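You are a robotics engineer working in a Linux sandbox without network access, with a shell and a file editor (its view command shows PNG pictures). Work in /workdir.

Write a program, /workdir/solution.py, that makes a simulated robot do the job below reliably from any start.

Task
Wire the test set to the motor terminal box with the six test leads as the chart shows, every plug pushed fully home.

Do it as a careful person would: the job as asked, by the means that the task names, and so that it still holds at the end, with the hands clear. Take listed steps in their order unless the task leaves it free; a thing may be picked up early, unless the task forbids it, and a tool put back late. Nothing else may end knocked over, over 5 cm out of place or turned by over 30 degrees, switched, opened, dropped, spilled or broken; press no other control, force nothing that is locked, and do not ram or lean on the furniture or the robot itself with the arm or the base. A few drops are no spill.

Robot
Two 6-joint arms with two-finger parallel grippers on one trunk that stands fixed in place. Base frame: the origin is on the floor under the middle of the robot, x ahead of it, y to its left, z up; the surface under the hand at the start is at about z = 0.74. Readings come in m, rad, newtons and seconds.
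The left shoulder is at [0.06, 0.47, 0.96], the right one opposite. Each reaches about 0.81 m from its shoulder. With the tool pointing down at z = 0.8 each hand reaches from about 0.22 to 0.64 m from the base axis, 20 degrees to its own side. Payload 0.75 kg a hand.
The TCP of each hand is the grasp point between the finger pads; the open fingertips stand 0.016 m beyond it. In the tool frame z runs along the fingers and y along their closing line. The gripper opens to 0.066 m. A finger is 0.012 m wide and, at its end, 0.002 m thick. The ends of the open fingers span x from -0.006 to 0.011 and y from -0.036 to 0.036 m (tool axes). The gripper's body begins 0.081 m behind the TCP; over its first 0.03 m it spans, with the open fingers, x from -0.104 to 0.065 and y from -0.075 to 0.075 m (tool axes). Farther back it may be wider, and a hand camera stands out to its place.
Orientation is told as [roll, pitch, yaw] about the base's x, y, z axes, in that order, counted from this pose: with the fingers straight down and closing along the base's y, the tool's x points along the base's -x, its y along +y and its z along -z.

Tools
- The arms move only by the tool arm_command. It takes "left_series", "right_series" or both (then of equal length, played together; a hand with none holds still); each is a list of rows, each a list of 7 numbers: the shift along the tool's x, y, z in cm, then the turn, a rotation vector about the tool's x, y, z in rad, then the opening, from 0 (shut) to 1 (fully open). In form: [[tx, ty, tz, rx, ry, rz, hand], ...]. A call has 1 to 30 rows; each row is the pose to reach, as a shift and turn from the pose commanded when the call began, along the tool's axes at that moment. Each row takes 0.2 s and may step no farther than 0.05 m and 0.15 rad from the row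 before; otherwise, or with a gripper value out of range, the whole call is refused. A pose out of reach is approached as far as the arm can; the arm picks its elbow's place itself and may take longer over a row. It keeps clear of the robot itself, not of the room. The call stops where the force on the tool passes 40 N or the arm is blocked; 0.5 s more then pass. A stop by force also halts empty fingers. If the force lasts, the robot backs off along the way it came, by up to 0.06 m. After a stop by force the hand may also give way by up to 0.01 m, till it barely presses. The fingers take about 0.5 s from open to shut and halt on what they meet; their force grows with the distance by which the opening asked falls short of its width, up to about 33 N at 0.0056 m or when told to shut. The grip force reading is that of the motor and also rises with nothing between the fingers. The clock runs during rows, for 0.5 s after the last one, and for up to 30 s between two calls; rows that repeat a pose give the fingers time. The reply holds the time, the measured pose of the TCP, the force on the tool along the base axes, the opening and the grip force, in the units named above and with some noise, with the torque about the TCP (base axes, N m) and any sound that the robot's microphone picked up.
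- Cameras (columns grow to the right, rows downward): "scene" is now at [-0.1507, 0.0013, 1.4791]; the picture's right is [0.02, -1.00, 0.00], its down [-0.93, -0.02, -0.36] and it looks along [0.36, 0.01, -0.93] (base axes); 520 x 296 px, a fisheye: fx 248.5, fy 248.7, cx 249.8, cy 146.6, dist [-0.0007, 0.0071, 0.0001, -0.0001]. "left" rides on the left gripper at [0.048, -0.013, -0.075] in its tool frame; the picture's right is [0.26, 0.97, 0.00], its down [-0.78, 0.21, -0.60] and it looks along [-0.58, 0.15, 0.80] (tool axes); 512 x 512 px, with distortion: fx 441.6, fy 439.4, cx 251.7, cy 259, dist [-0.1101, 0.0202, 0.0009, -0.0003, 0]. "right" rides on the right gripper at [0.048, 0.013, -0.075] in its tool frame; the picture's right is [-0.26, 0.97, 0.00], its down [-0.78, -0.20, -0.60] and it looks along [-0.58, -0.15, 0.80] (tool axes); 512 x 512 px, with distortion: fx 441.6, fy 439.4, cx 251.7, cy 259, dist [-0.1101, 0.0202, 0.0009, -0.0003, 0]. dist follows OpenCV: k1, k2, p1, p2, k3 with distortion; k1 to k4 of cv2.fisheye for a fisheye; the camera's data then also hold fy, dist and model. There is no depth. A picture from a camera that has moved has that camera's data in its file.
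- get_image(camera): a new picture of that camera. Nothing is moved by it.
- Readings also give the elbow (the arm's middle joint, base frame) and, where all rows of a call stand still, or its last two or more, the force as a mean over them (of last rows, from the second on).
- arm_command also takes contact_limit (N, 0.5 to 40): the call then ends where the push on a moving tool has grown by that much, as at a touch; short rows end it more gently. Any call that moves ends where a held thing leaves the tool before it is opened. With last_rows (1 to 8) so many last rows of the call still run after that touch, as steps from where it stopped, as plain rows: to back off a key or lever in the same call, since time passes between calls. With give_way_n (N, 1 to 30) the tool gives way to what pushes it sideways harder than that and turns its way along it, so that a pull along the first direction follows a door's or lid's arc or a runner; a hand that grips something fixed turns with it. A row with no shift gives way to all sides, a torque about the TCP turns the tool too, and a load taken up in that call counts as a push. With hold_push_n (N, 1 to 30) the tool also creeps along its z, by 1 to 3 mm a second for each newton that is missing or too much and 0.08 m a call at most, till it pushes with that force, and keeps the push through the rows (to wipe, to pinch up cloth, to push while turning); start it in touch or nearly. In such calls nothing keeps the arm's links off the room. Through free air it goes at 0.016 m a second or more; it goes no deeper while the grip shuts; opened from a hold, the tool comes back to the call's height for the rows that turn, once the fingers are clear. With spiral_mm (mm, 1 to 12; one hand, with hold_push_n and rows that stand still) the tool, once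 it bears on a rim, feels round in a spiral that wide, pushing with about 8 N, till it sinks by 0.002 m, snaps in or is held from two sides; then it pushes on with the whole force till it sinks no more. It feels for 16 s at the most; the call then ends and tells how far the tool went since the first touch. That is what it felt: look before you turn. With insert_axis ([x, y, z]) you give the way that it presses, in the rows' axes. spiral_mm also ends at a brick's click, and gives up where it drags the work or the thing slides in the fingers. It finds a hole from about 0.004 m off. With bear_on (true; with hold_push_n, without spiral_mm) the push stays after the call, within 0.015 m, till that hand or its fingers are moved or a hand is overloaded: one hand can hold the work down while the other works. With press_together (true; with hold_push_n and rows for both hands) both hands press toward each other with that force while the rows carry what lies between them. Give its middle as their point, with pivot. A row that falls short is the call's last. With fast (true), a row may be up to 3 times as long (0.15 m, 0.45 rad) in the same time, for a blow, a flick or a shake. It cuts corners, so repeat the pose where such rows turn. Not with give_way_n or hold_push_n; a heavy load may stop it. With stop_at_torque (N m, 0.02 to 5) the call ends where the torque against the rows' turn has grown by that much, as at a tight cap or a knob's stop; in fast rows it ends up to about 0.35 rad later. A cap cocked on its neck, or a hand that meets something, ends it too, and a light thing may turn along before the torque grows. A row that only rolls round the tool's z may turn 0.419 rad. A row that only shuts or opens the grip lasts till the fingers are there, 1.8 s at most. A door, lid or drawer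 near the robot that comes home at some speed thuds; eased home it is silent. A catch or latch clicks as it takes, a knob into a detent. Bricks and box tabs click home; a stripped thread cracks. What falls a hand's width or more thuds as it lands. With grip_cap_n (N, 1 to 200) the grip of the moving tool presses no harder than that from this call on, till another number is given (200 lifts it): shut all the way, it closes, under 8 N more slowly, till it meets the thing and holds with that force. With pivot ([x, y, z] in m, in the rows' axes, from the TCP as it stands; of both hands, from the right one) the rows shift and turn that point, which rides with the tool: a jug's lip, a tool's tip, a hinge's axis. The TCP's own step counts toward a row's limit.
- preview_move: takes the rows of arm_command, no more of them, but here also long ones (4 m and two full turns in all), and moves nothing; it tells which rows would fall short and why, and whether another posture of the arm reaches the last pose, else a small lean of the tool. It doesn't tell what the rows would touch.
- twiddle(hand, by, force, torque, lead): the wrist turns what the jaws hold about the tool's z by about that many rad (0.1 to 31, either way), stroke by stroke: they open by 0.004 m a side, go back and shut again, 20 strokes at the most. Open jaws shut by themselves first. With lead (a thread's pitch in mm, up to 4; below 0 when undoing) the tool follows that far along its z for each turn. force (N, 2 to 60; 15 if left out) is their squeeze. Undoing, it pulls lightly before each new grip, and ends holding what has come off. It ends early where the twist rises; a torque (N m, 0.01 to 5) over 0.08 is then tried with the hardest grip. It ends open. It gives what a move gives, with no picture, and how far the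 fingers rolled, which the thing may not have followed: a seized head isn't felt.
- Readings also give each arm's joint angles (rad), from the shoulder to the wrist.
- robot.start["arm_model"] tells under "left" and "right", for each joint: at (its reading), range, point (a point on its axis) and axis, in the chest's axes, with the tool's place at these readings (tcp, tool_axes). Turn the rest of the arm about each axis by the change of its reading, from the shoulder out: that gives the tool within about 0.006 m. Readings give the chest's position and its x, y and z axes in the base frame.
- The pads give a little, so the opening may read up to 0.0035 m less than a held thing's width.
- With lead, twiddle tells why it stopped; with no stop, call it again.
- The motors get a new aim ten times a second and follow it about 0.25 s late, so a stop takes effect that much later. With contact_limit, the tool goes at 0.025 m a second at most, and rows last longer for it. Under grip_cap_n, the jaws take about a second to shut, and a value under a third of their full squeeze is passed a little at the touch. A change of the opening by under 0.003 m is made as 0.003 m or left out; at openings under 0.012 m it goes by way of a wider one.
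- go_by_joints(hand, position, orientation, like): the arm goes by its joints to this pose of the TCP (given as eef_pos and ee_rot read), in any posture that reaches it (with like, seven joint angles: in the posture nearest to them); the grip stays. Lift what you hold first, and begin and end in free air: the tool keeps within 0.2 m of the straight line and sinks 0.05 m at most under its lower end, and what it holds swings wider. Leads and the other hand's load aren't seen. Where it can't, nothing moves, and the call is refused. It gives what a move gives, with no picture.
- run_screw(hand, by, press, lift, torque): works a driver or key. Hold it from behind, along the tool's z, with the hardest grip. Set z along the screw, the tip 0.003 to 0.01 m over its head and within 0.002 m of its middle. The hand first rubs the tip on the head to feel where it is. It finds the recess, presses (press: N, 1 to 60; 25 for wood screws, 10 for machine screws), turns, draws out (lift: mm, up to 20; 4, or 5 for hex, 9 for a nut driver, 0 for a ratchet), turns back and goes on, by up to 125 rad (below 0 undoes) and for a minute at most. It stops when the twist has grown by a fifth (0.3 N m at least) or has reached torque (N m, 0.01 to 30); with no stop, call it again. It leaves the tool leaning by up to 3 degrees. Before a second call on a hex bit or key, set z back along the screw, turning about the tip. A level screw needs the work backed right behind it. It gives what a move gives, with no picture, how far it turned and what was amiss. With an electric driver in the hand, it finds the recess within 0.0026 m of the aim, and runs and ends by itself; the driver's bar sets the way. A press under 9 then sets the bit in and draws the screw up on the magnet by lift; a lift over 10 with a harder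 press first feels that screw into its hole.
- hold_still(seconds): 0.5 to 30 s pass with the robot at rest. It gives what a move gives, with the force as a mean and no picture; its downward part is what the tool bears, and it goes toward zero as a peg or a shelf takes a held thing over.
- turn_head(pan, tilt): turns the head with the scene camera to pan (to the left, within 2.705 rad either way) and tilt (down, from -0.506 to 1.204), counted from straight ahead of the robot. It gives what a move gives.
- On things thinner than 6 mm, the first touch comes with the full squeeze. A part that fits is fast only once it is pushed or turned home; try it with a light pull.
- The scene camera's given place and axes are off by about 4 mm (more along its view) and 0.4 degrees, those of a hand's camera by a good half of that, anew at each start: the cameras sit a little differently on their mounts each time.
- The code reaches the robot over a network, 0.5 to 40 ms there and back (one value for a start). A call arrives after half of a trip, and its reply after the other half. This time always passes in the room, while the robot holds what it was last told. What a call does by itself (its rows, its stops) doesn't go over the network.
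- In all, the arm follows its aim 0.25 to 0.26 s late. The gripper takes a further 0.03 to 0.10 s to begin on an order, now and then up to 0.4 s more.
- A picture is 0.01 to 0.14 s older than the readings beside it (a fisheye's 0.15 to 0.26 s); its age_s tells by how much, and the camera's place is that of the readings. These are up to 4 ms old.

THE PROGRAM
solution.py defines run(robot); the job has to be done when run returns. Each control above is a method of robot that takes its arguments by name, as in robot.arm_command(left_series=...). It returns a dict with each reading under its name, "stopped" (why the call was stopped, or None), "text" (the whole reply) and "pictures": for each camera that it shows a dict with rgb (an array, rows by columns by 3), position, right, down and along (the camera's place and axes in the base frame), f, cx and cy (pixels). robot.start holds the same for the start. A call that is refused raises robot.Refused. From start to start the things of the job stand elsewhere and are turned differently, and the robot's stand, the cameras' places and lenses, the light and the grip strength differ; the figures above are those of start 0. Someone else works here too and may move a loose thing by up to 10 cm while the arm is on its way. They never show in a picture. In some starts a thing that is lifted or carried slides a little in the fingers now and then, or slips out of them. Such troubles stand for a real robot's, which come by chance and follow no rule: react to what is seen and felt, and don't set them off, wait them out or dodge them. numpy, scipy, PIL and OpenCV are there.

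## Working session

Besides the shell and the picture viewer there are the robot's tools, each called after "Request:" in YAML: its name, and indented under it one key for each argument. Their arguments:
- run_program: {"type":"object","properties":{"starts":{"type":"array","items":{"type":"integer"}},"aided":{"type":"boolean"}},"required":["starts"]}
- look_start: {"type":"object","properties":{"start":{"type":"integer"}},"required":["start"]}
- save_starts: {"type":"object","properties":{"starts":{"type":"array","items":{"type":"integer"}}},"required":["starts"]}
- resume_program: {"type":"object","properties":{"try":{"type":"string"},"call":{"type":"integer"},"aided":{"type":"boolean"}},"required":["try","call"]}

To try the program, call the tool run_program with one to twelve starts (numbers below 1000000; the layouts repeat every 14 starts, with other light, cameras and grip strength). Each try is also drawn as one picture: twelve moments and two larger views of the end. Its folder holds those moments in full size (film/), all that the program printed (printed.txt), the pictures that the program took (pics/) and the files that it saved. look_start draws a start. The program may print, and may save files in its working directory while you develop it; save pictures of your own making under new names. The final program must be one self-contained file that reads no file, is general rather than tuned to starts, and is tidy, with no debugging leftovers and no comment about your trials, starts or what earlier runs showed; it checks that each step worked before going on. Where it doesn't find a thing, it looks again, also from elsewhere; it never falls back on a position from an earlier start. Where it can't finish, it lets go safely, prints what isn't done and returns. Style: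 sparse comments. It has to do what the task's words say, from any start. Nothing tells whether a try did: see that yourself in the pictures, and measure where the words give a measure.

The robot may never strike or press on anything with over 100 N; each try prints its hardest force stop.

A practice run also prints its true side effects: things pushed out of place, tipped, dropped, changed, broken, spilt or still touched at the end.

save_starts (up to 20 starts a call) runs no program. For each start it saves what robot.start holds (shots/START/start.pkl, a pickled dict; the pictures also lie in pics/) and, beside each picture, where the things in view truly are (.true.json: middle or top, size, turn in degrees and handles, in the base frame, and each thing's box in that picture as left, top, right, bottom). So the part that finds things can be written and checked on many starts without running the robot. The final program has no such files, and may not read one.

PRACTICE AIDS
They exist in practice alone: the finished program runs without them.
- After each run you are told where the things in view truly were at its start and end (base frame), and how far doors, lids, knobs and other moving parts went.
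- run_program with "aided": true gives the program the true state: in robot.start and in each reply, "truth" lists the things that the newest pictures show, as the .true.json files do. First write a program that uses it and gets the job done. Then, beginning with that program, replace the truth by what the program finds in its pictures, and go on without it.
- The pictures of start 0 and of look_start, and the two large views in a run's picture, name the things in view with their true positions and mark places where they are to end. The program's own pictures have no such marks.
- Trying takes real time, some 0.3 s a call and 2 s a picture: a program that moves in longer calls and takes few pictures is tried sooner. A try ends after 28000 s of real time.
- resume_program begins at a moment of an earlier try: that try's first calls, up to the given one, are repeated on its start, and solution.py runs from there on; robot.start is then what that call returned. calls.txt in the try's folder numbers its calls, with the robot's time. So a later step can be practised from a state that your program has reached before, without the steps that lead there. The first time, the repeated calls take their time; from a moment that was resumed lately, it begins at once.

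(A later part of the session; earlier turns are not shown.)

Request:
run_program:
  starts: [200,217,207,206,212,270,273,277,276,268,267,284]

```text
start 200: the program ran to its end; ended at 1529 s after 1344 calls; force stops 4, the hardest at 40 N; side effects: none; picture: runs/032_start200/film.png
truly, at the start (base frame, m): blue test lead middle [0.374, 0.438, 0.743]; blue plug middle [0.503, 0.495, 0.746], turned -80.0 degrees; blue plug middle [0.515, 0.427, 0.746], turned -80.0 degrees; white test lead middle [0.459, 0.386, 0.743]; white plug middle [0.584, 0.433, 0.746], turned -125.0 degrees; white plug middle [0.546, 0.377, 0.746], turned -125.0 degrees; red test lead middle [0.351, 0.292, 0.743]; red plug middle [0.484, 0.243, 0.746], turned -124.0 degrees; red plug middle [0.446, 0.187, 0.746], turned -124.0 degrees; black test lead middle [0.328, -0.047, 0.743]; black plug middle [0.426, 0.049, 0.746], turned -59.0 degrees; black plug middle [0.46, -0.01, 0.746], turned -59.0 degrees; yellow test lead middle [0.271, -0.146, 0.743]; yellow plug middle [0.364, -0.04, 0.746], turned -55.0 degrees; yellow plug middle [0.403, -0.095, 0.746], turned -55.0 degrees; green test lead middle [0.257, -0.272, 0.743]
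truly, at the end (base frame, m): blue test lead middle [0.418, 0.1, 0.772]; blue plug middle [0.527, -0.054, 0.795], turned -90.0 degrees; white test lead middle [0.437, 0.033, 0.778]; white plug middle [0.527, -0.13, 0.795], turned -90.0 degrees; red test lead middle [0.42, 0.175, 0.767]; red plug middle [0.527, 0.022, 0.795], turned -90.0 degrees; black test lead middle [0.41, 0.028, 0.764]; black plug middle [0.527, -0.092, 0.795], turned -90.0 degrees; yellow test lead middle [0.404, 0.175, 0.764]; yellow plug middle [0.526, 0.06, 0.795], turned -90.0 degrees; green test lead middle [0.419, 0.095, 0.764]; green plug middle [0.526, -0.016, 0.795], turned -91.0 degrees

start 217: the program ran to its end; ended at 1510 s after 1350 calls; force stops 0; side effects: none; picture: runs/032_start217/film.png
truly, at the start (base frame, m): blue test lead middle [0.437, 0.295, 0.744]; blue plug middle [0.56, 0.351, 0.746], turned -71.0 degrees; blue plug middle [0.582, 0.286, 0.746], turned -71.0 degrees; white test lead middle [0.379, 0.271, 0.743]; white plug middle [0.512, 0.239, 0.746], turned -118.0 degrees; white plug middle [0.48, 0.178, 0.746], turned -118.0 degrees; red test lead middle [0.352, -0.011, 0.742]; red plug middle [0.464, 0.046, 0.746], turned -60.0 degrees; red plug middle [0.498, -0.013, 0.746], turned -60.0 degrees; black test lead middle [0.285, -0.136, 0.745]; black plug middle [0.408, -0.075, 0.746], turned -78.0 degrees; black plug middle [0.422, -0.141, 0.746], turned -79.0 degrees; yellow test lead middle [0.275, -0.196, 0.743]; yellow plug middle [0.411, -0.23, 0.746], turned -113.0 degrees; yellow plug middle [0.38, -0.292, 0.746], turned -119.0 degrees; green test lead middle [0.446, -0.43, 0.743]
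truly, at the end (base frame, m): blue test lead middle [0.419, -0.045, 0.771]; blue plug middle [0.527, 0.104, 0.795], turned -90.0 degrees; blue plug middle [0.527, -0.204, 0.795], turned -90.0 degrees; white test lead middle [0.425, -0.125, 0.771]; white plug middle [0.527, 0.028, 0.795], turned -90.0 degrees; red test lead middle [0.421, 0.031, 0.766]; black test lead middle [0.41, -0.124, 0.764]; black plug middle [0.527, -0.01, 0.795], turned -90.0 degrees; yellow test lead middle [0.404, 0.024, 0.766]; yellow plug middle [0.527, -0.09, 0.795], turned -90.0 degrees; green test lead middle [0.408, -0.049, 0.769]; green plug middle [0.527, 0.066, 0.795], turned -89.0 degrees; green plug middle [0.527, -0.166, 0.795], turned -90.0 degrees

start 207: the program ran to its end; ended at 1299 s after 1176 calls; force stops 0; side effects: none; picture: runs/032_start207/film.png
truly, at the start (base frame, m): blue test lead middle [0.284, 0.259, 0.743]; blue plug middle [0.416, 0.311, 0.746], turned -83.0 degrees; blue plug middle [0.424, 0.243, 0.746], turned -83.0 degrees; white test lead middle [0.477, 0.355, 0.743]; white plug middle [0.604, 0.303, 0.746], turned -126.0 degrees; white plug middle [0.563, 0.249, 0.746], turned -126.0 degrees; red test lead middle [0.311, 0.003, 0.743]; red plug middle [0.441, 0.062, 0.746], turned -80.0 degrees; red plug middle [0.45, -0.004, 0.746], turned -82.0 degrees; black test lead middle [0.317, -0.095, 0.745]; black plug middle [0.45, -0.112, 0.746], turned -115.0 degrees; black plug middle [0.415, -0.205, 0.746], turned -132.0 degrees; yellow test lead middle [0.349, -0.18, 0.743]; yellow plug middle [0.489, -0.161, 0.746], turned -103.0 degrees; yellow plug middle [0.48, -0.228, 0.746], turned -94.0 degrees; green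 test lead middle [0.428, -0.376, 0.743]
truly, at the end (base frame, m): blue test lead middle [0.419, -0.055, 0.771]; blue plug middle [0.527, 0.104, 0.795], turned -89.0 degrees; blue plug middle [0.527, -0.204, 0.795], turned -90.0 degrees; white test lead middle [0.423, -0.124, 0.775]; white plug middle [0.527, 0.028, 0.795], turned -89.0 degrees; red test lead middle [0.42, 0.026, 0.765]; red plug middle [0.527, -0.128, 0.795], turned -90.0 degrees; black test lead middle [0.417, -0.104, 0.765]; black plug middle [0.526, -0.01, 0.795], turned -90.0 degrees; yellow test lead middle [0.421, -0.012, 0.773]; yellow plug middle [0.527, -0.09, 0.795], turned -90.0 degrees; green test lead middle [0.41, -0.059, 0.785]; green plug middle [0.527, 0.066, 0.795], turned -90.0 degrees; green plug middle [0.527, -0.166, 0.795], turned 87.0 degrees

start 206: the program ran to its end; ended at 1500 s after 1340 calls; force stops 0; side effects: none; picture: runs/032_start206/film.png
truly, at the start (base frame, m): blue test lead middle [0.459, 0.425, 0.743]; blue plug middle [0.599, 0.444, 0.746], turned -69.0 degrees; white test lead middle [0.345, 0.288, 0.743]; white plug middle [0.48, 0.308, 0.746], turned -96.0 degrees; white plug middle [0.473, 0.241, 0.746], turned -96.0 degrees; red test lead middle [0.36, 0.155, 0.743]; red plug middle [0.499, 0.181, 0.746], turned -93.0 degrees; red plug middle [0.495, 0.113, 0.746], turned -93.0 degrees; black test lead middle [0.358, 0.013, 0.743]; black plug middle [0.495, 0.018, 0.746], turned -102.0 degrees; black plug middle [0.481, -0.049, 0.746], turned -104.0 degrees; yellow test lead middle [0.36, -0.095, 0.743]; yellow plug middle [0.495, -0.136, 0.746], turned -121.0 degrees; yellow plug middle [0.46, -0.194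, 0.746], turned -121.0 degrees; green test lead middle [0.369, -0.388, 0.743]; green plug middle [0.488, -0.32, 0.746], turned -75.0 degrees
truly, at the end (base frame, m): blue test lead middle [0.417, 0.05, 0.772]; blue plug middle [0.527, -0.104, 0.795], turned -90.0 degrees; white test lead middle [0.427, -0.015, 0.773]; white plug middle [0.527, 0.128, 0.795], turned -90.0 degrees; white plug middle [0.527, -0.18, 0.795], turned -91.0 degrees; red test lead middle [0.421, 0.129, 0.764]; red plug middle [0.527, -0.028, 0.795], turned -90.0 degrees; black test lead middle [0.411, -0.024, 0.763]; black plug middle [0.527, 0.09, 0.795], turned -90.0 degrees; black plug middle [0.527, -0.142, 0.795], turned -90.0 degrees; yellow test lead middle [0.426, 0.085, 0.771]; yellow plug middle [0.526, 0.01, 0.795], turned -90.0 degrees; green test lead middle [0.409, 0.047, 0.766]; green plug middle [0.527, 0.166, 0.795], turned -90.0 degrees; green plug middle [0.527, -0.066, 0.795], turned -90.0 degrees

start 212: the program ran to its end; ended at 1409 s after 1264 calls; force stops 0; side effects: none; picture: runs/032_start212/film.png
truly, at the start (base frame, m): blue test lead middle [0.436, 0.383, 0.743]; blue plug middle [0.566, 0.414, 0.746], turned -89.0 degrees; blue plug middle [0.579, 0.346, 0.746], turned -99.0 degrees; white test lead middle [0.365, 0.284, 0.743]; white plug middle [0.5, 0.261, 0.746], turned -117.0 degrees; white plug middle [0.471, 0.199, 0.746], turned -116.0 degrees; red test lead middle [0.296, 0.034, 0.743]; red plug middle [0.428, 0.083, 0.746], turned -83.0 degrees; red plug middle [0.436, 0.016, 0.746], turned -83.0 degrees; black test lead middle [0.299, -0.113, 0.743]; black plug middle [0.428, -0.069, 0.746], turned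 -85.0 degrees; black plug middle [0.434, -0.137, 0.746], turned -86.0 degrees; yellow test lead middle [0.339, -0.211, 0.743]; yellow plug middle [0.479, -0.193, 0.746], turned -97.0 degrees; yellow plug middle [0.47, -0.261, 0.746], turned -97.0 degrees; green test lead middle [0.394, -0.353, 0.743]
truly, at the end (base frame, m): blue test lead middle [0.418, 0.005, 0.773]; blue plug middle [0.527, -0.154, 0.795], turned -90.0 degrees; white test lead middle [0.424, -0.074, 0.773]; white plug middle [0.527, 0.078, 0.795], turned -90.0 degrees; red test lead middle [0.42, 0.077, 0.766]; red plug middle [0.527, -0.078, 0.795], turned -90.0 degrees; black test lead middle [0.41, -0.074, 0.764]; black plug middle [0.527, -0.192, 0.795], turned -90.0 degrees; yellow test lead middle [0.404, 0.077, 0.766]; yellow plug middle [0.527, -0.04, 0.795], turned -90.0 degrees; green test lead middle [0.408, -0.001, 0.77]; green plug middle [0.527, 0.116, 0.795], turned -90.0 degrees; green plug middle [0.527, -0.116, 0.795], turned -90.0 degrees

start 270: the program ran to its end; ended at 1858 s after 1568 calls; force stops 0; side effects: none; picture: runs/032_start270/film.png
truly, at the start (base frame, m): blue test lead middle [0.374, 0.438, 0.743]; blue plug middle [0.503, 0.495, 0.746], turned -80.0 degrees; blue plug middle [0.515, 0.427, 0.746], turned -80.0 degrees; white test lead middle [0.459, 0.386, 0.743]; white plug middle [0.584, 0.433, 0.746], turned -125.0 degrees; white plug middle [0.546, 0.377, 0.746], turned -125.0 degrees; red test lead middle [0.351, 0.292, 0.743]; red plug middle [0.484, 0.243, 0.746], turned -124.0 degrees; red plug middle [0.446, 0.187, 0.746], turned -124.0 degrees; black test lead middle [0.328, -0.047, 0.743]; black plug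 middle [0.426, 0.049, 0.746], turned -59.0 degrees; black plug middle [0.46, -0.01, 0.746], turned -59.0 degrees; yellow test lead middle [0.271, -0.146, 0.743]; yellow plug middle [0.364, -0.04, 0.746], turned -55.0 degrees; yellow plug middle [0.403, -0.095, 0.746], turned -55.0 degrees; green test lead middle [0.257, -0.272, 0.743]
truly, at the end (base frame, m): blue test lead middle [0.418, 0.098, 0.772]; blue plug middle [0.527, -0.054, 0.795], turned -91.0 degrees; white test lead middle [0.435, 0.026, 0.774]; white plug middle [0.526, -0.13, 0.795], turned 100.0 degrees; white plug middle [0.527, 0.178, 0.795], turned -89.0 degrees; red test lead middle [0.419, 0.178, 0.768]; red plug middle [0.526, 0.022, 0.795], turned -90.0 degrees; black test lead middle [0.412, 0.029, 0.763]; black plug middle [0.527, 0.14, 0.795], turned -90.0 degrees; black plug middle [0.527, -0.092, 0.795], turned -90.0 degrees; yellow test lead middle [0.406, 0.185, 0.764]; yellow plug middle [0.526, 0.06, 0.795], turned -90.0 degrees; green test lead middle [0.408, 0.103, 0.766]; green plug middle [0.526, -0.016, 0.795], turned -90.0 degrees

start 273: the program ran to its end; ended at 1415 s after 1267 calls; force stops 1, the hardest at 42 N; side effects: none; picture: runs/032_start273/film.png
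truly, at the start (base frame, m): blue test lead middle [0.437, 0.295, 0.744]; blue plug middle [0.56, 0.351, 0.746], turned -71.0 degrees; blue plug middle [0.582, 0.286, 0.746], turned -71.0 degrees; white test lead middle [0.379, 0.271, 0.743]; white plug middle [0.512, 0.239, 0.746], turned -118.0 degrees; white plug middle [0.48, 0.178, 0.746], turned -118.0 degrees; red test lead middle [0.352, -0.011, 0.742]; red plug middle [0.464, 0.046, 0.746], turned -60.0 degrees; black test lead middle [0.285, -0.136, 0.745]; black plug middle [0.408, -0.075, 0.746], turned -78.0 degrees; black plug middle [0.422, -0.141, 0.746], turned -79.0 degrees; yellow test lead middle [0.275, -0.196, 0.743]; yellow plug middle [0.411, -0.23, 0.746], turned -113.0 degrees; yellow plug middle [0.38, -0.292, 0.746], turned -119.0 degrees; green test lead middle [0.446, -0.43, 0.743]; green plug middle [0.583, -0.43, 0.746], turned -104.0 degrees
truly, at the end (base frame, m): blue test lead middle [0.418, -0.046, 0.774]; blue plug middle [0.527, 0.104, 0.795], turned -90.0 degrees; blue plug middle [0.527, -0.204, 0.795], turned -90.0 degrees; white test lead middle [0.425, -0.125, 0.771]; white plug middle [0.527, 0.028, 0.795], turned -90.0 degrees; red test lead middle [0.421, 0.032, 0.766]; black test lead middle [0.41, -0.124, 0.764]; black plug middle [0.527, -0.01, 0.795], turned -90.0 degrees; yellow test lead middle [0.404, 0.023, 0.766]; yellow plug middle [0.527, -0.09, 0.795], turned -90.0 degrees; green test lead middle [0.435, -0.052, 0.787]; green plug middle [0.527, 0.066, 0.795], turned -90.0 degrees; green plug middle [0.527, -0.166, 0.795], turned -90.0 degrees

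start 277: the program ran to its end; ended at 1437 s after 1263 calls; force stops 1, the hardest at 40 N; side effects: none; picture: runs/032_start277/film.png
truly, at the start (base frame, m): blue test lead middle [0.284, 0.259, 0.743]; blue plug middle [0.416, 0.311, 0.746], turned -83.0 degrees; blue plug middle [0.424, 0.243, 0.746], turned -83.0 degrees; white test lead middle [0.477, 0.355, 0.743]; white plug middle [0.604, 0.303, 0.746], turned -126.0 degrees; white plug middle [0.563, 0.249, 0.746], turned -126.0 degrees; red test lead middle [0.311, 0.003, 0.743]; red plug middle [0.441, 0.062, 0.746], turned -80.0 degrees; red plug middle [0.45, -0.004, 0.746], turned -82.0 degrees; black test lead middle [0.317, -0.095, 0.745]; black plug middle [0.45, -0.112, 0.746], turned -115.0 degrees; black plug middle [0.415, -0.205, 0.746], turned -132.0 degrees; yellow test lead middle [0.349, -0.18, 0.743]; yellow plug middle [0.489, -0.161, 0.746], turned -103.0 degrees; yellow plug middle [0.48, -0.228, 0.746], turned -94.0 degrees; green test lead middle [0.428, -0.376, 0.743]
truly, at the end (base frame, m): blue test lead middle [0.42, -0.053, 0.766]; blue plug middle [0.526, 0.104, 0.795], turned -89.0 degrees; blue plug middle [0.527, -0.204, 0.795], turned -90.0 degrees; white test lead middle [0.447, -0.126, 0.79]; white plug middle [0.527, 0.028, 0.795], turned -90.0 degrees; red test lead middle [0.421, 0.026, 0.764]; black test lead middle [0.42, -0.102, 0.762]; black plug middle [0.527, -0.01, 0.795], turned -90.0 degrees; black plug middle [0.526, -0.242, 0.795], turned -90.0 degrees; yellow test lead middle [0.42, -0.01, 0.769]; yellow plug middle [0.526, -0.09, 0.795], turned -90.0 degrees; green test lead middle [0.41, -0.054, 0.768]; green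 plug middle [0.527, 0.066, 0.795], turned -90.0 degrees; green plug middle [0.527, -0.166, 0.795], turned -89.0 degrees

start 276: the program ran to its end; ended at 1472 s after 1332 calls; force stops 0; side effects: none; picture: runs/032_start276/film.png
truly, at the start (base frame, m): blue test lead middle [0.459, 0.425, 0.743]; blue plug middle [0.599, 0.444, 0.746], turned -69.0 degrees; white test lead middle [0.345, 0.288, 0.743]; white plug middle [0.48, 0.308, 0.746], turned -96.0 degrees; white plug middle [0.473, 0.241, 0.746], turned -96.0 degrees; red test lead middle [0.36, 0.155, 0.743]; red plug middle [0.499, 0.181, 0.746], turned -93.0 degrees; red plug middle [0.495, 0.113, 0.746], turned -93.0 degrees; black test lead middle [0.358, 0.013, 0.743]; black plug middle [0.495, 0.018, 0.746], turned -102.0 degrees; black plug middle [0.481, -0.049, 0.746], turned -104.0 degrees; yellow test lead middle [0.36, -0.095, 0.743]; yellow plug middle [0.495, -0.136, 0.746], turned -121.0 degrees; yellow plug middle [0.46, -0.194, 0.746], turned -121.0 degrees; green test lead middle [0.369, -0.388, 0.743]; green plug middle [0.488, -0.32, 0.746], turned -75.0 degrees
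truly, at the end (base frame, m): blue test lead middle [0.418, 0.049, 0.773]; blue plug middle [0.527, -0.104, 0.795], turned -90.0 degrees; white test lead middle [0.427, -0.015, 0.773]; white plug middle [0.526, 0.128, 0.795], turned -90.0 degrees; white plug middle [0.527, -0.18, 0.795], turned -91.0 degrees; red test lead middle [0.422, 0.129, 0.763]; red plug middle [0.527, -0.028, 0.795], turned -90.0 degrees; black test lead middle [0.41, -0.024, 0.763]; black plug middle [0.527, 0.09, 0.795], turned -90.0 degrees; yellow test lead middle [0.425, 0.086, 0.77]; yellow plug middle [0.527, 0.01, 0.795], turned -90.0 degrees; green test lead middle [0.409, 0.049, 0.766]; green plug middle [0.527, -0.066, 0.795], turned -90.0 degrees

start 268: the program ran to its end; ended at 1465 s after 1326 calls; force stops 0; side effects: none; picture: runs/032_start268/film.png
truly, at the start (base frame, m): blue test lead middle [0.436, 0.383, 0.743]; blue plug middle [0.566, 0.414, 0.746], turned -89.0 degrees; blue plug middle [0.579, 0.346, 0.746], turned -99.0 degrees; white test lead middle [0.365, 0.284, 0.743]; white plug middle [0.5, 0.261, 0.746], turned -117.0 degrees; white plug middle [0.471, 0.199, 0.746], turned -116.0 degrees; red test lead middle [0.296, 0.034, 0.743]; red plug middle [0.428, 0.083, 0.746], turned -83.0 degrees; red plug middle [0.436, 0.016, 0.746], turned -83.0 degrees; black test lead middle [0.299, -0.113, 0.743]; black plug middle [0.428, -0.069, 0.746], turned -85.0 degrees; black plug middle [0.434, -0.137, 0.746], turned -86.0 degrees; yellow test lead middle [0.339, -0.211, 0.743]; yellow plug middle [0.479, -0.193, 0.746], turned -97.0 degrees; yellow plug middle [0.47, -0.261, 0.746], turned -97.0 degrees; green test lead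 middle [0.394, -0.353, 0.743]
truly, at the end (base frame, m): blue test lead middle [0.418, 0.005, 0.773]; blue plug middle [0.527, -0.154, 0.795], turned -90.0 degrees; white test lead middle [0.424, -0.074, 0.774]; white plug middle [0.527, 0.078, 0.795], turned -90.0 degrees; white plug middle [0.527, -0.23, 0.795], turned -90.0 degrees; red test lead middle [0.421, 0.079, 0.765]; red plug middle [0.527, -0.078, 0.795], turned -90.0 degrees; black test lead middle [0.41, -0.074, 0.764]; black plug middle [0.527, -0.192, 0.795], turned -90.0 degrees; yellow test lead middle [0.404, 0.077, 0.766]; yellow plug middle [0.526, -0.04, 0.795], turned -90.0 degrees; green test lead middle [0.407, -0.002, 0.77]; green plug middle [0.526, 0.116, 0.795], turned -90.0 degrees; green plug middle [0.527, -0.116, 0.795], turned -90.0 degrees

start 267: the program ran to its end; ended at 1502 s after 1355 calls; force stops 0; side effects: none; picture: runs/032_start267/film.png
truly, at the start (base frame, m): blue test lead middle [0.357, 0.414, 0.743]; blue plug middle [0.495, 0.383, 0.746], turned -116.0 degrees; blue plug middle [0.464, 0.322, 0.746], turned -117.0 degrees; white test lead middle [0.302, 0.255, 0.743]; white plug middle [0.438, 0.27, 0.746], turned -98.0 degrees; white plug middle [0.428, 0.202, 0.746], turned -98.0 degrees; red test lead middle [0.3, 0.006, 0.743]; red plug middle [0.411, 0.094, 0.746], turned -65.0 degrees; red plug middle [0.439, 0.032, 0.746], turned -66.0 degrees; black test lead middle [0.355, -0.119, 0.743]; black plug middle [0.479, -0.058, 0.746], turned -79.0 degrees; black plug middle [0.49, -0.125, 0.746], turned -75.0 degrees; yellow test lead middle [0.307, -0.173, 0.744]; yellow plug middle [0.44, -0.196, 0.747], turned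 -107.0 degrees; yellow plug middle [0.421, -0.266, 0.746], turned -118.0 degrees; green test lead middle [0.443, -0.352, 0.743]
truly, at the end (base frame, m): blue test lead middle [0.417, 0.0, 0.771]; white test lead middle [0.424, -0.076, 0.771]; white plug middle [0.527, 0.078, 0.795], turned -89.0 degrees; red test lead middle [0.42, 0.077, 0.765]; red plug middle [0.527, -0.078, 0.795], turned -90.0 degrees; black test lead middle [0.41, -0.075, 0.764]; black plug middle [0.527, -0.192, 0.795], turned -90.0 degrees; yellow test lead middle [0.404, 0.073, 0.766]; yellow plug middle [0.527, -0.04, 0.795], turned -90.0 degrees; green test lead middle [0.409, -0.006, 0.77]; green plug middle [0.527, 0.116, 0.795], turned -90.0 degrees; green plug middle [0.527, -0.116, 0.795], turned -90.0 degrees

start 284: the program ran to its end; ended at 1536 s after 1337 calls; force stops 3, the hardest at 54 N; side effects: none; picture: runs/032_start284/film.png
truly, at the start (base frame, m): blue test lead middle [0.374, 0.438, 0.743]; blue plug middle [0.503, 0.495, 0.746], turned -80.0 degrees; blue plug middle [0.515, 0.427, 0.746], turned -80.0 degrees; white test lead middle [0.459, 0.386, 0.743]; white plug middle [0.584, 0.433, 0.746], turned -125.0 degrees; white plug middle [0.546, 0.377, 0.746], turned -125.0 degrees; red test lead middle [0.351, 0.292, 0.743]; red plug middle [0.484, 0.243, 0.746], turned -124.0 degrees; red plug middle [0.446, 0.187, 0.746], turned -124.0 degrees; black test lead middle [0.328, -0.047, 0.743]; black plug middle [0.426, 0.049, 0.746], turned -59.0 degrees; black plug middle [0.46, -0.01, 0.746], turned -59.0 degrees; yellow test lead middle [0.271, -0.146, 0.743]; yellow plug middle [0.364, -0.04, 0.746], turned -55.0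 degrees; yellow plug middle [0.403, -0.095, 0.746], turned -55.0 degrees; green test lead middle [0.257, -0.272, 0.743]
truly, at the end (base frame, m): blue test lead middle [0.417, 0.098, 0.774]; blue plug middle [0.526, -0.054, 0.795], turned -90.0 degrees; white test lead middle [0.442, 0.014, 0.787]; red test lead middle [0.419, 0.173, 0.77]; red plug middle [0.527, 0.022, 0.795], turned -91.0 degrees; black test lead middle [0.41, 0.024, 0.764]; black plug middle [0.527, 0.14, 0.795], turned -90.0 degrees; black plug middle [0.527, -0.092, 0.795], turned -90.0 degrees; yellow test lead middle [0.408, 0.18, 0.764]; yellow plug middle [0.527, 0.06, 0.795], turned -90.0 degrees; green test lead middle [0.409, 0.102, 0.767]; green plug middle [0.527, -0.016, 0.795], turned -90.0 degrees
```

```bash
cd /workdir; python dev/ov.py 032; for s in 200 270 284; do echo "--- $s"; grep -h "==\|!!" runs/032_start$s/log.txt | grep -v "== check" | sed -n '20,70p'; done
```

```text
200 : BLAl STOP@97 STOP@99 ~12.3 =16.6 BLAr =17.2 yelR YELr =16.2 YELl =17.6 c16./16.3/16.2 REDl =17.1 REDl =17.1 c16.9 c16./16.3/16.2 greR GREr =16.2 GREl =16.9 c16.8 c16./16.3/16.1 whiL whiL whiL WHIl <782 white plug is no longer seen in fingers> WHIl <819 white plug is no longer seen in fingers> WHIl STOP@904 STOP@908 ~12.6 =16.7 whiL WHIr =16.9 c16.8 c16./16.2/16.1 bluL bluL bluL bluL BLUl =17.4 BLUl =16.7 c16.7 c17.1 c17.2 c17. c16.6 c17.3 c15.9/16.2/16.1 c17.5 c16.1/16./15.9 c16.9 c17.5 c17. HOME12

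206 : redL yelR BLAl =17.0 BLAr =16.7 whiL REDl =16.1 REDl =16.7 whiL yelR YELr =15.6 YELl =17.2 whiL WHIl =17.0 whiL WHIr =18.7 c16./16.2/16.1 greR greR greR GREr =17.0 GREl =16.6 c15.9/16.2/16.2 bluL bluL bluL bluL BLUl =16.2 BLUr =17.3 c16./16.2/16.1 c17.1 c16./16.2/16.1 c16.3 c16.6 c17.4 c16.1/16.5/16.2 c17.4 c17.2 c17.5 c17.5 c16.4 HOME12

207 : yelR blaR REDl =17.4 REDr =17.4 c17.2 yelR BLAr =16.2 BLAr =17.7 yelR YELr =17.7 yelR YELl =16.7 bluL BLUl =17.5 BLUr =17.6 whiL whiL WHIl =16.7 WHIr =17.0 c16.9 greR greR greR GREr =17.5 GREr =17.8 c17.2 c16.3 c17.1 c17.1 c16.1/15.4/16.6 c16.1/16.7/16.4 c17. c16.8 c17.6 c17.3 c17.6 c16.7 HOME12

212 : whiL whiL REDl =17.2 redL REDr =16.8 c17.1 yelR BLAr =16.0 BLAr =17.3 c17.2 yelR YELr =17.5 YELl =17.4 c17.1 whiL WHIl =16.7 WHIr =17.8 c17.1 c17.1 bluL bluL BLUl =17.2 bluL BLUr =17.5 c17.1 c16.9 greR greR greR greR GREr =17.7 GREl =17.3 c17.1 c17.2 c17.2 c17.2 c16.7 c16.4 c18. c16.7 c17.4 c17.3 c17.4 c17. HOME12

217 : whiL REDl =16.9 REDr =18.0 c17.3 yelR BLAr =17.3 BLAr =16.3 c17.2 whiL whiL WHIl =16.5 WHIr =19.0 c17.2 c16.9 yelR YELr =17.9 YELl =17.5 c17.2 c16.8 bluL bluL bluL bluL BLUl =16.3 BLUr =17.4 c17.2 c16.8 greR greR greR greR GREr =17.9 GREl =17.2 c17.2 c17.2 c16.4 c17.4 c13.8/14.4/17.1 STOP@1284 STOP@1286 STOP@1288 =17.7 c17.3 c17.2 c17.3 c17.6 c17. c16.4 c16.6 HOME11 c17.3 c17.2 c16.3 c17.3 c14.9/17.7/17.1 c17.4 c17.2 c17.3 c17.3 c17. c16.2/16.2/16.5 c16.6 HOME12

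267 : whiL blaR REDl =17.2 redL redL REDr =18.1 c16.5 yelR BLAl =17.2 BLAr =17.8 c16.4 whiL WHIl =16.2 WHIr =16.7 c16.5 c16.2/16.3/16.3 yelR YELr =17.9 YELl =17.7 c16.4 c16.1/16.3/16.3 bluL BLUl =16.9 bluL BLUr =17.5 c16.4 greR greR GREr =17.3 greR GREl =17.4 c16.5 c17.3 c15.9/15.9/16. c17.2 c15.3/15.3/15.6 STOP@1262 STOP@1264 =11.0 STOP@1287 STOP@1289 =21.3 c17.7 c18.2 c17.3 c17.3 c17.3 c17.5 c15.9/16.2/16.2 HOME11 c16.5 c17.3 c15.9/15.9/16. c17.3 c16.5 c17.5 c18.3 c17.3 c17.3 c17.4 c17.5 c15.9/16.2/16.1 HOME12

268 : whiL whiL REDl =16.7 redL REDr <227 red plug sits askew in fingers> REDr =17.6 c16.2/16.2/16.3 yelR BLAr =17.0 BLAr =17.3 c16.2/16.3/16.3 yelR YELr =15.9 YELl =17.5 c16.1/16.3/16.3 whiL WHIl =16.6 WHIr =18.8 c16.2/16.3/16.3 c17.1 bluL bluL BLUl =17.1 bluL BLUr =16.8 c16.2/16.3/16.2 c16.9 greR <1055 right hand met something> greR greR greR GREr =17.5 GREl =15.9 c16.1/16.3/16.2 c17.2 c17.2 c15.9/16.2/16.2 c16.8 c17.2 c16.1/15.8/16.3 c17.3 c17.3 c16.4 c17.4 c16.9 HOME12

270 : yelR BLAl =17.1 BLAr =17.8 yelL <202 yellow plug cannot be taken that way> yelL <212 yellow plug cannot be taken that way> yelL YELr =16.6 YELl =17.7 c15.8/16./16.1 REDl =16.4 REDl =16.3 c16.1/16.3/16.1 c15.8/16./16.1 greR GREr =16.4 GREl =17.5 c15.9/16.3/16.1 c15.8/16./16. whiL whiL WHIl <768 white plug sits askew in fingers> whiL <899 a white plug was not found> c16./16.4/16. c16./15.9/16. bluL BLUl =17.2 BLUl =16.6 c15.9/16.3/15.9 c17.1 c17.2 c17.2 c17.5 c15.8/16./15.8 c16.3 c16.3 c16.8 c17.5 HOME10 c16./16.2/16. c15.9/15.9/16. <1192 a white plug was not found> c15.9/16.4/16. c17.2 c17.2 c17.2 c17.5 c15.9/16./16. c16.4 c16.1/17.3/16. c16.7 c17.6 HOME10 c16./16.3/16. c15.7/15.9/16.1 <1314 a white plug was not found> c15.9/16.3/15.9 c17.1 c17.1 c17.2 c17.4 c16.2/16./16. c16.6 c16.9 c16.8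 c17.5 HOME10 c15.9/16.3/15.9 c15.9/16./16. whiL WHIl =18.7 WHIr =18.8 c15.8/16.1/15.7 c17.2 c17. c17.1 c16.5 c17.5 c15.8/16./16. c16.5 c16.7 c16.9 c17.6 c16./15.9/16.5 HOME12

273 : whiL REDl =17.5 REDr =17.5 c17.2 yelR BLAr =17.0 BLAr =17.5 whiL whiL WHIl =17.0 WHIr =16.8 c17.2 c16.7 yelR YELr =17.3 YELl =17.5 c17.2 c16.8 bluL bluL BLUl =16.4 BLUr =17.7 c17.2 c16.7 greR greR greR STOP@1006 <1006 right hand met something> greR greR greR GREr =17.8 GREl =16.8 c17.2 c17.1 c16.5 c16.3 c15.3/17./16.8 c17.4 c17.2 c17.3 c17.4 c17.3 c17.6 c16.8 HOME12

276 : redL yelR BLAl =17.1 BLAr =16.5 whiL REDl =17.4 REDl =17.3 c17.2 whiL yelR YELr =17.3 YELl =17.9 c17.2 c17. whiL WHIl =16.6 whiL WHIr =18.8 c17. c16.9 greR greR greR GREr =17.4 GREl =17.8 c17.1 c16.9 bluL bluL bluL bluL BLUl =17.8 BLUr =17.5 c17. c17.1 c17.3 c17.2 c15.4/15.7/15.5 c17.4 c17.3 c17.7 c17.4 c17.4 c16.7 c16.7 HOME12

277 : yelR blaR REDl =17.5 REDr =17.8 c17.3 yelR BLAr =17.4 BLAr =16.3 c17.4 yelR YELr =17.0 yelR YELl =18.1 c17.2 bluL BLUl =16.1 BLUr =17.9 c17.2 whiL whiL WHIl =16.0 WHIr =17.1 c17.2 c16.9 greR greR greR greR GREl =17.1 GREr STOP@1215 =17.4 c17.2 c17.3 c16.1/16.2/16. c17.1 c16.3 c17.1 c16.2/16.1/16.3 c17.3 c16.9 c17.3 c16.4 c16.6 HOME12

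284 : yelR BLAl =16.9 BLAr =17.3 yelL YELr =17.6 YELl =17.6 c17.1 REDl =17.5 REDl =17.6 c17.3 c17.1 greR GREr =17.2 GREl ~17.9 =17.3 c17.3 c17. whiL whiL WHIl =15.5 whiL <809 white plug is not where it was> whiL STOP@823 <823 left hand met something> whiL <838 fingers did not get down beside white plug> whiL STOP@852 <852 left hand met something> whiL <876 another cable came up with white plug> whiL whiR STOP@952 <953 right hand met something> c17.2 c17.1 bluL BLUl =17.4 BLUl =16.4 c17.1 c17. c16.9 c17.2 c15.4/15.6/15.4 =17.2 c17.3 c17.1 c17.5 c17.4 c16.5 c17.4 HOME10 c17.1 c17.1 whiL <1211 fingers did not get down beside white plug> whiR WHIr =17.1 c17.1 c17. c16.8 c17.2 c16.7 c17.2 c17.1 c17.4 c17.4 c16.4 c17.4 c16.5 HOME12

--- 200
[628] == seated green (0, 3) True 0.01693
[647] == lay white left [0.583 0.436] -33 to [0.41  0.451] 0 0.0921
[683] == lay white left [0.5445 0.3841] -29 to [0.45   0.1651] -20 1.293
[724] == lay white left [0.4185 0.4541] 13 to [0.37  0.279] 20 0.1267
[766] == direct white left [0.3999 0.26  ] 105 (0, 4)
[782] !! setback the white plug is no longer seen in the fingers
[807] == direct white left [0.4266 0.2065] 91 (0, 4)
[819] !! setback the white plug is no longer seen in the fingers
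[854] == direct white left [0.424 0.19 ] 103 (0, 4)
[912] == seated white (0, 4) False 0.01257
[931] == seated white (0, 4) True 0.01665
[942] == lay white left [0.4377 0.156 ] -39 to [ 0.35  -0.035] -40 0.3736
[978] == direct white right [ 0.3553 -0.0367] -90 (1, 5)
[1025] == seated white (1, 5) True 0.01694
[1046] == lay blue left [0.503 0.49 ] 6 to [0.41 0.52] 0 0.1501
[1078] == lay blue left [0.494  0.4444] 15 to [0.35   0.2654] 20 0.6442
[1118] == lay blue left [0.416  0.5184] 30 to [0.39   0.3514] 20 0.1279
[1153] == lay blue left [0.3584 0.2675] -7 to [0.33   0.0365] 0 0.5984
[1194] == direct blue left [0.3944 0.3475] 38 (0, 2)
[1244] == seated blue (0, 2) True 0.01743
[1249] == direct blue left [0.3354 0.0373] -39 (1, 3)
[1304] == seated blue (1, 3) True 0.01666
[1341] == home 12
[1344] == time 2867 {'arm_command': 2215, 'turn_head': 1, 'get_image': 301}
--- 270
[503] == lay green right [ 0.361 -0.188] 23 to [0.41   0.0334] 20 0.2813
[541] == direct green right [ 0.393 -0.244] -29 (1, 2)
[592] == seated green (1, 2) True 0.01637
[597] == direct green left [0.4137 0.0358] 16 (0, 3)
[651] == seated green (0, 3) True 0.01753
[674] == lay white left [0.582 0.44 ] -31 to [0.41 0.44] 20 0.06691
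[709] == lay white left [0.5397 0.3879] -21 to [0.33   0.1099] 0 1.309
[753] == direct white left [0.3997 0.4059] 4 (0, 4)
[768] !! setback the white plug sits askew in the fingers
[793] == lay white left [0.3567 0.4052] 2 to [0.33 0.14] 0 1.278
[899] !! setback a white plug was not found
[932] == lay blue left [0.382 0.29 ] 38 to [0.45  0.171] 0 0.6737
[967] == direct blue left [0.475 0.469] 45 (0, 2)
[1016] == seated blue (0, 2) True 0.01723
[1021] == direct blue left [0.4511 0.1738] 2 (1, 3)
[1072] == seated blue (1, 3) True 0.01659
[1105] == home 10
[1192] !! setback a white plug was not found
[1227] == home 10
[1314] !! setback a white plug was not found
[1344] == home 10
[1387] == lay white left [0.3497 0.1102] 31 to [0.33 0.02] 0 0.1118
[1418] == direct white left [0.3355 0.0959] -8 (0, 4)
[1466] == seated white (0, 4) True 0.01874
[1471] == direct white right [0.3435 0.0199] -5 (1, 5)
[1522] == seated white (1, 5) True 0.01881
[1565] == home 12
[1568] == time 3114 {'arm_command': 2291, 'turn_head': 2, 'get_image': 389}
--- 284
[567] == seated green (1, 2) True 0.01718
[572] == direct green left [0.4098 0.034 ] 15 (0, 3)
[634] == seated green (0, 3) False 0.01786
[659] == seated green (0, 3) True 0.01729
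[674] == lay white left [0.583 0.439] -31 to [0.41  0.439] 20 0.06914
[709] == lay white left [0.5423 0.3862] -22 to [0.33   0.1402] -40 1.328
[750] == direct white left [0.4183 0.4422] 1 (0, 4)
[800] == seated white (0, 4) True 0.01552
[807] == lay white left [0.325  0.1398] -46 to [ 0.35 -0.05] -40 0.4065
[809] !! setback the white plug is not where it was
[818] == lay white left [0.325  0.1418] -48 to [ 0.35 -0.05] -40 0.4042
[823] !! setback the left hand met something
[831] == lay white left [0.327  0.1378] -44 to [ 0.35 -0.05] -40 0.4033
[838] !! setback the fingers did not get down beside the white plug
[847] == lay white left [0.333  0.1398] -37 to [ 0.35 -0.05] -40 0.4045
[852] !! setback the left hand met something
[861] == lay white left [0.333  0.1378] -38 to [ 0.35 -0.05] -40 0.4039
[876] !! setback another cable came up with the white plug
[898] == lay white left [0.3869 0.1505] 3 to [ 0.35 -0.05] -40 0.4051
[939] == lay white right [ 0.3941 -0.037 ] -128 to [ 0.33 -0.02] -60 0.4514
[953] !! setback the right hand met something
[972] == lay blue left [0.495 0.449] 23 to [0.45  0.163] 0 0.8982
[1012] == direct blue left [0.499 0.491] 43 (0, 2)
[1068] == seated blue (0, 2) True 0.01742
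[1073] == direct blue left [0.4524 0.1565] -15 (1, 3)
[1128] == seated blue (1, 3) True 0.01645
[1173] == seated white (0, 4) True 0.01719
[1190] == home 10
[1204] == lay white left [ 0.4064 -0.0405] -120 to [ 0.33 -0.02] -60 0.4522
[1211] !! setback the fingers did not get down beside the white plug
[1220] == lay white right [ 0.4044 -0.0445] -113 to [ 0.33 -0.02] -40 0.4512
[1255] == direct white right [ 0.3513 -0.0216] -107 (1, 5)
[1303] == seated white (1, 5) True 0.01706
[1334] == home 12
[1337] == time 2944 {'arm_command': 2281, 'turn_head': 1, 'get_image': 294}
```

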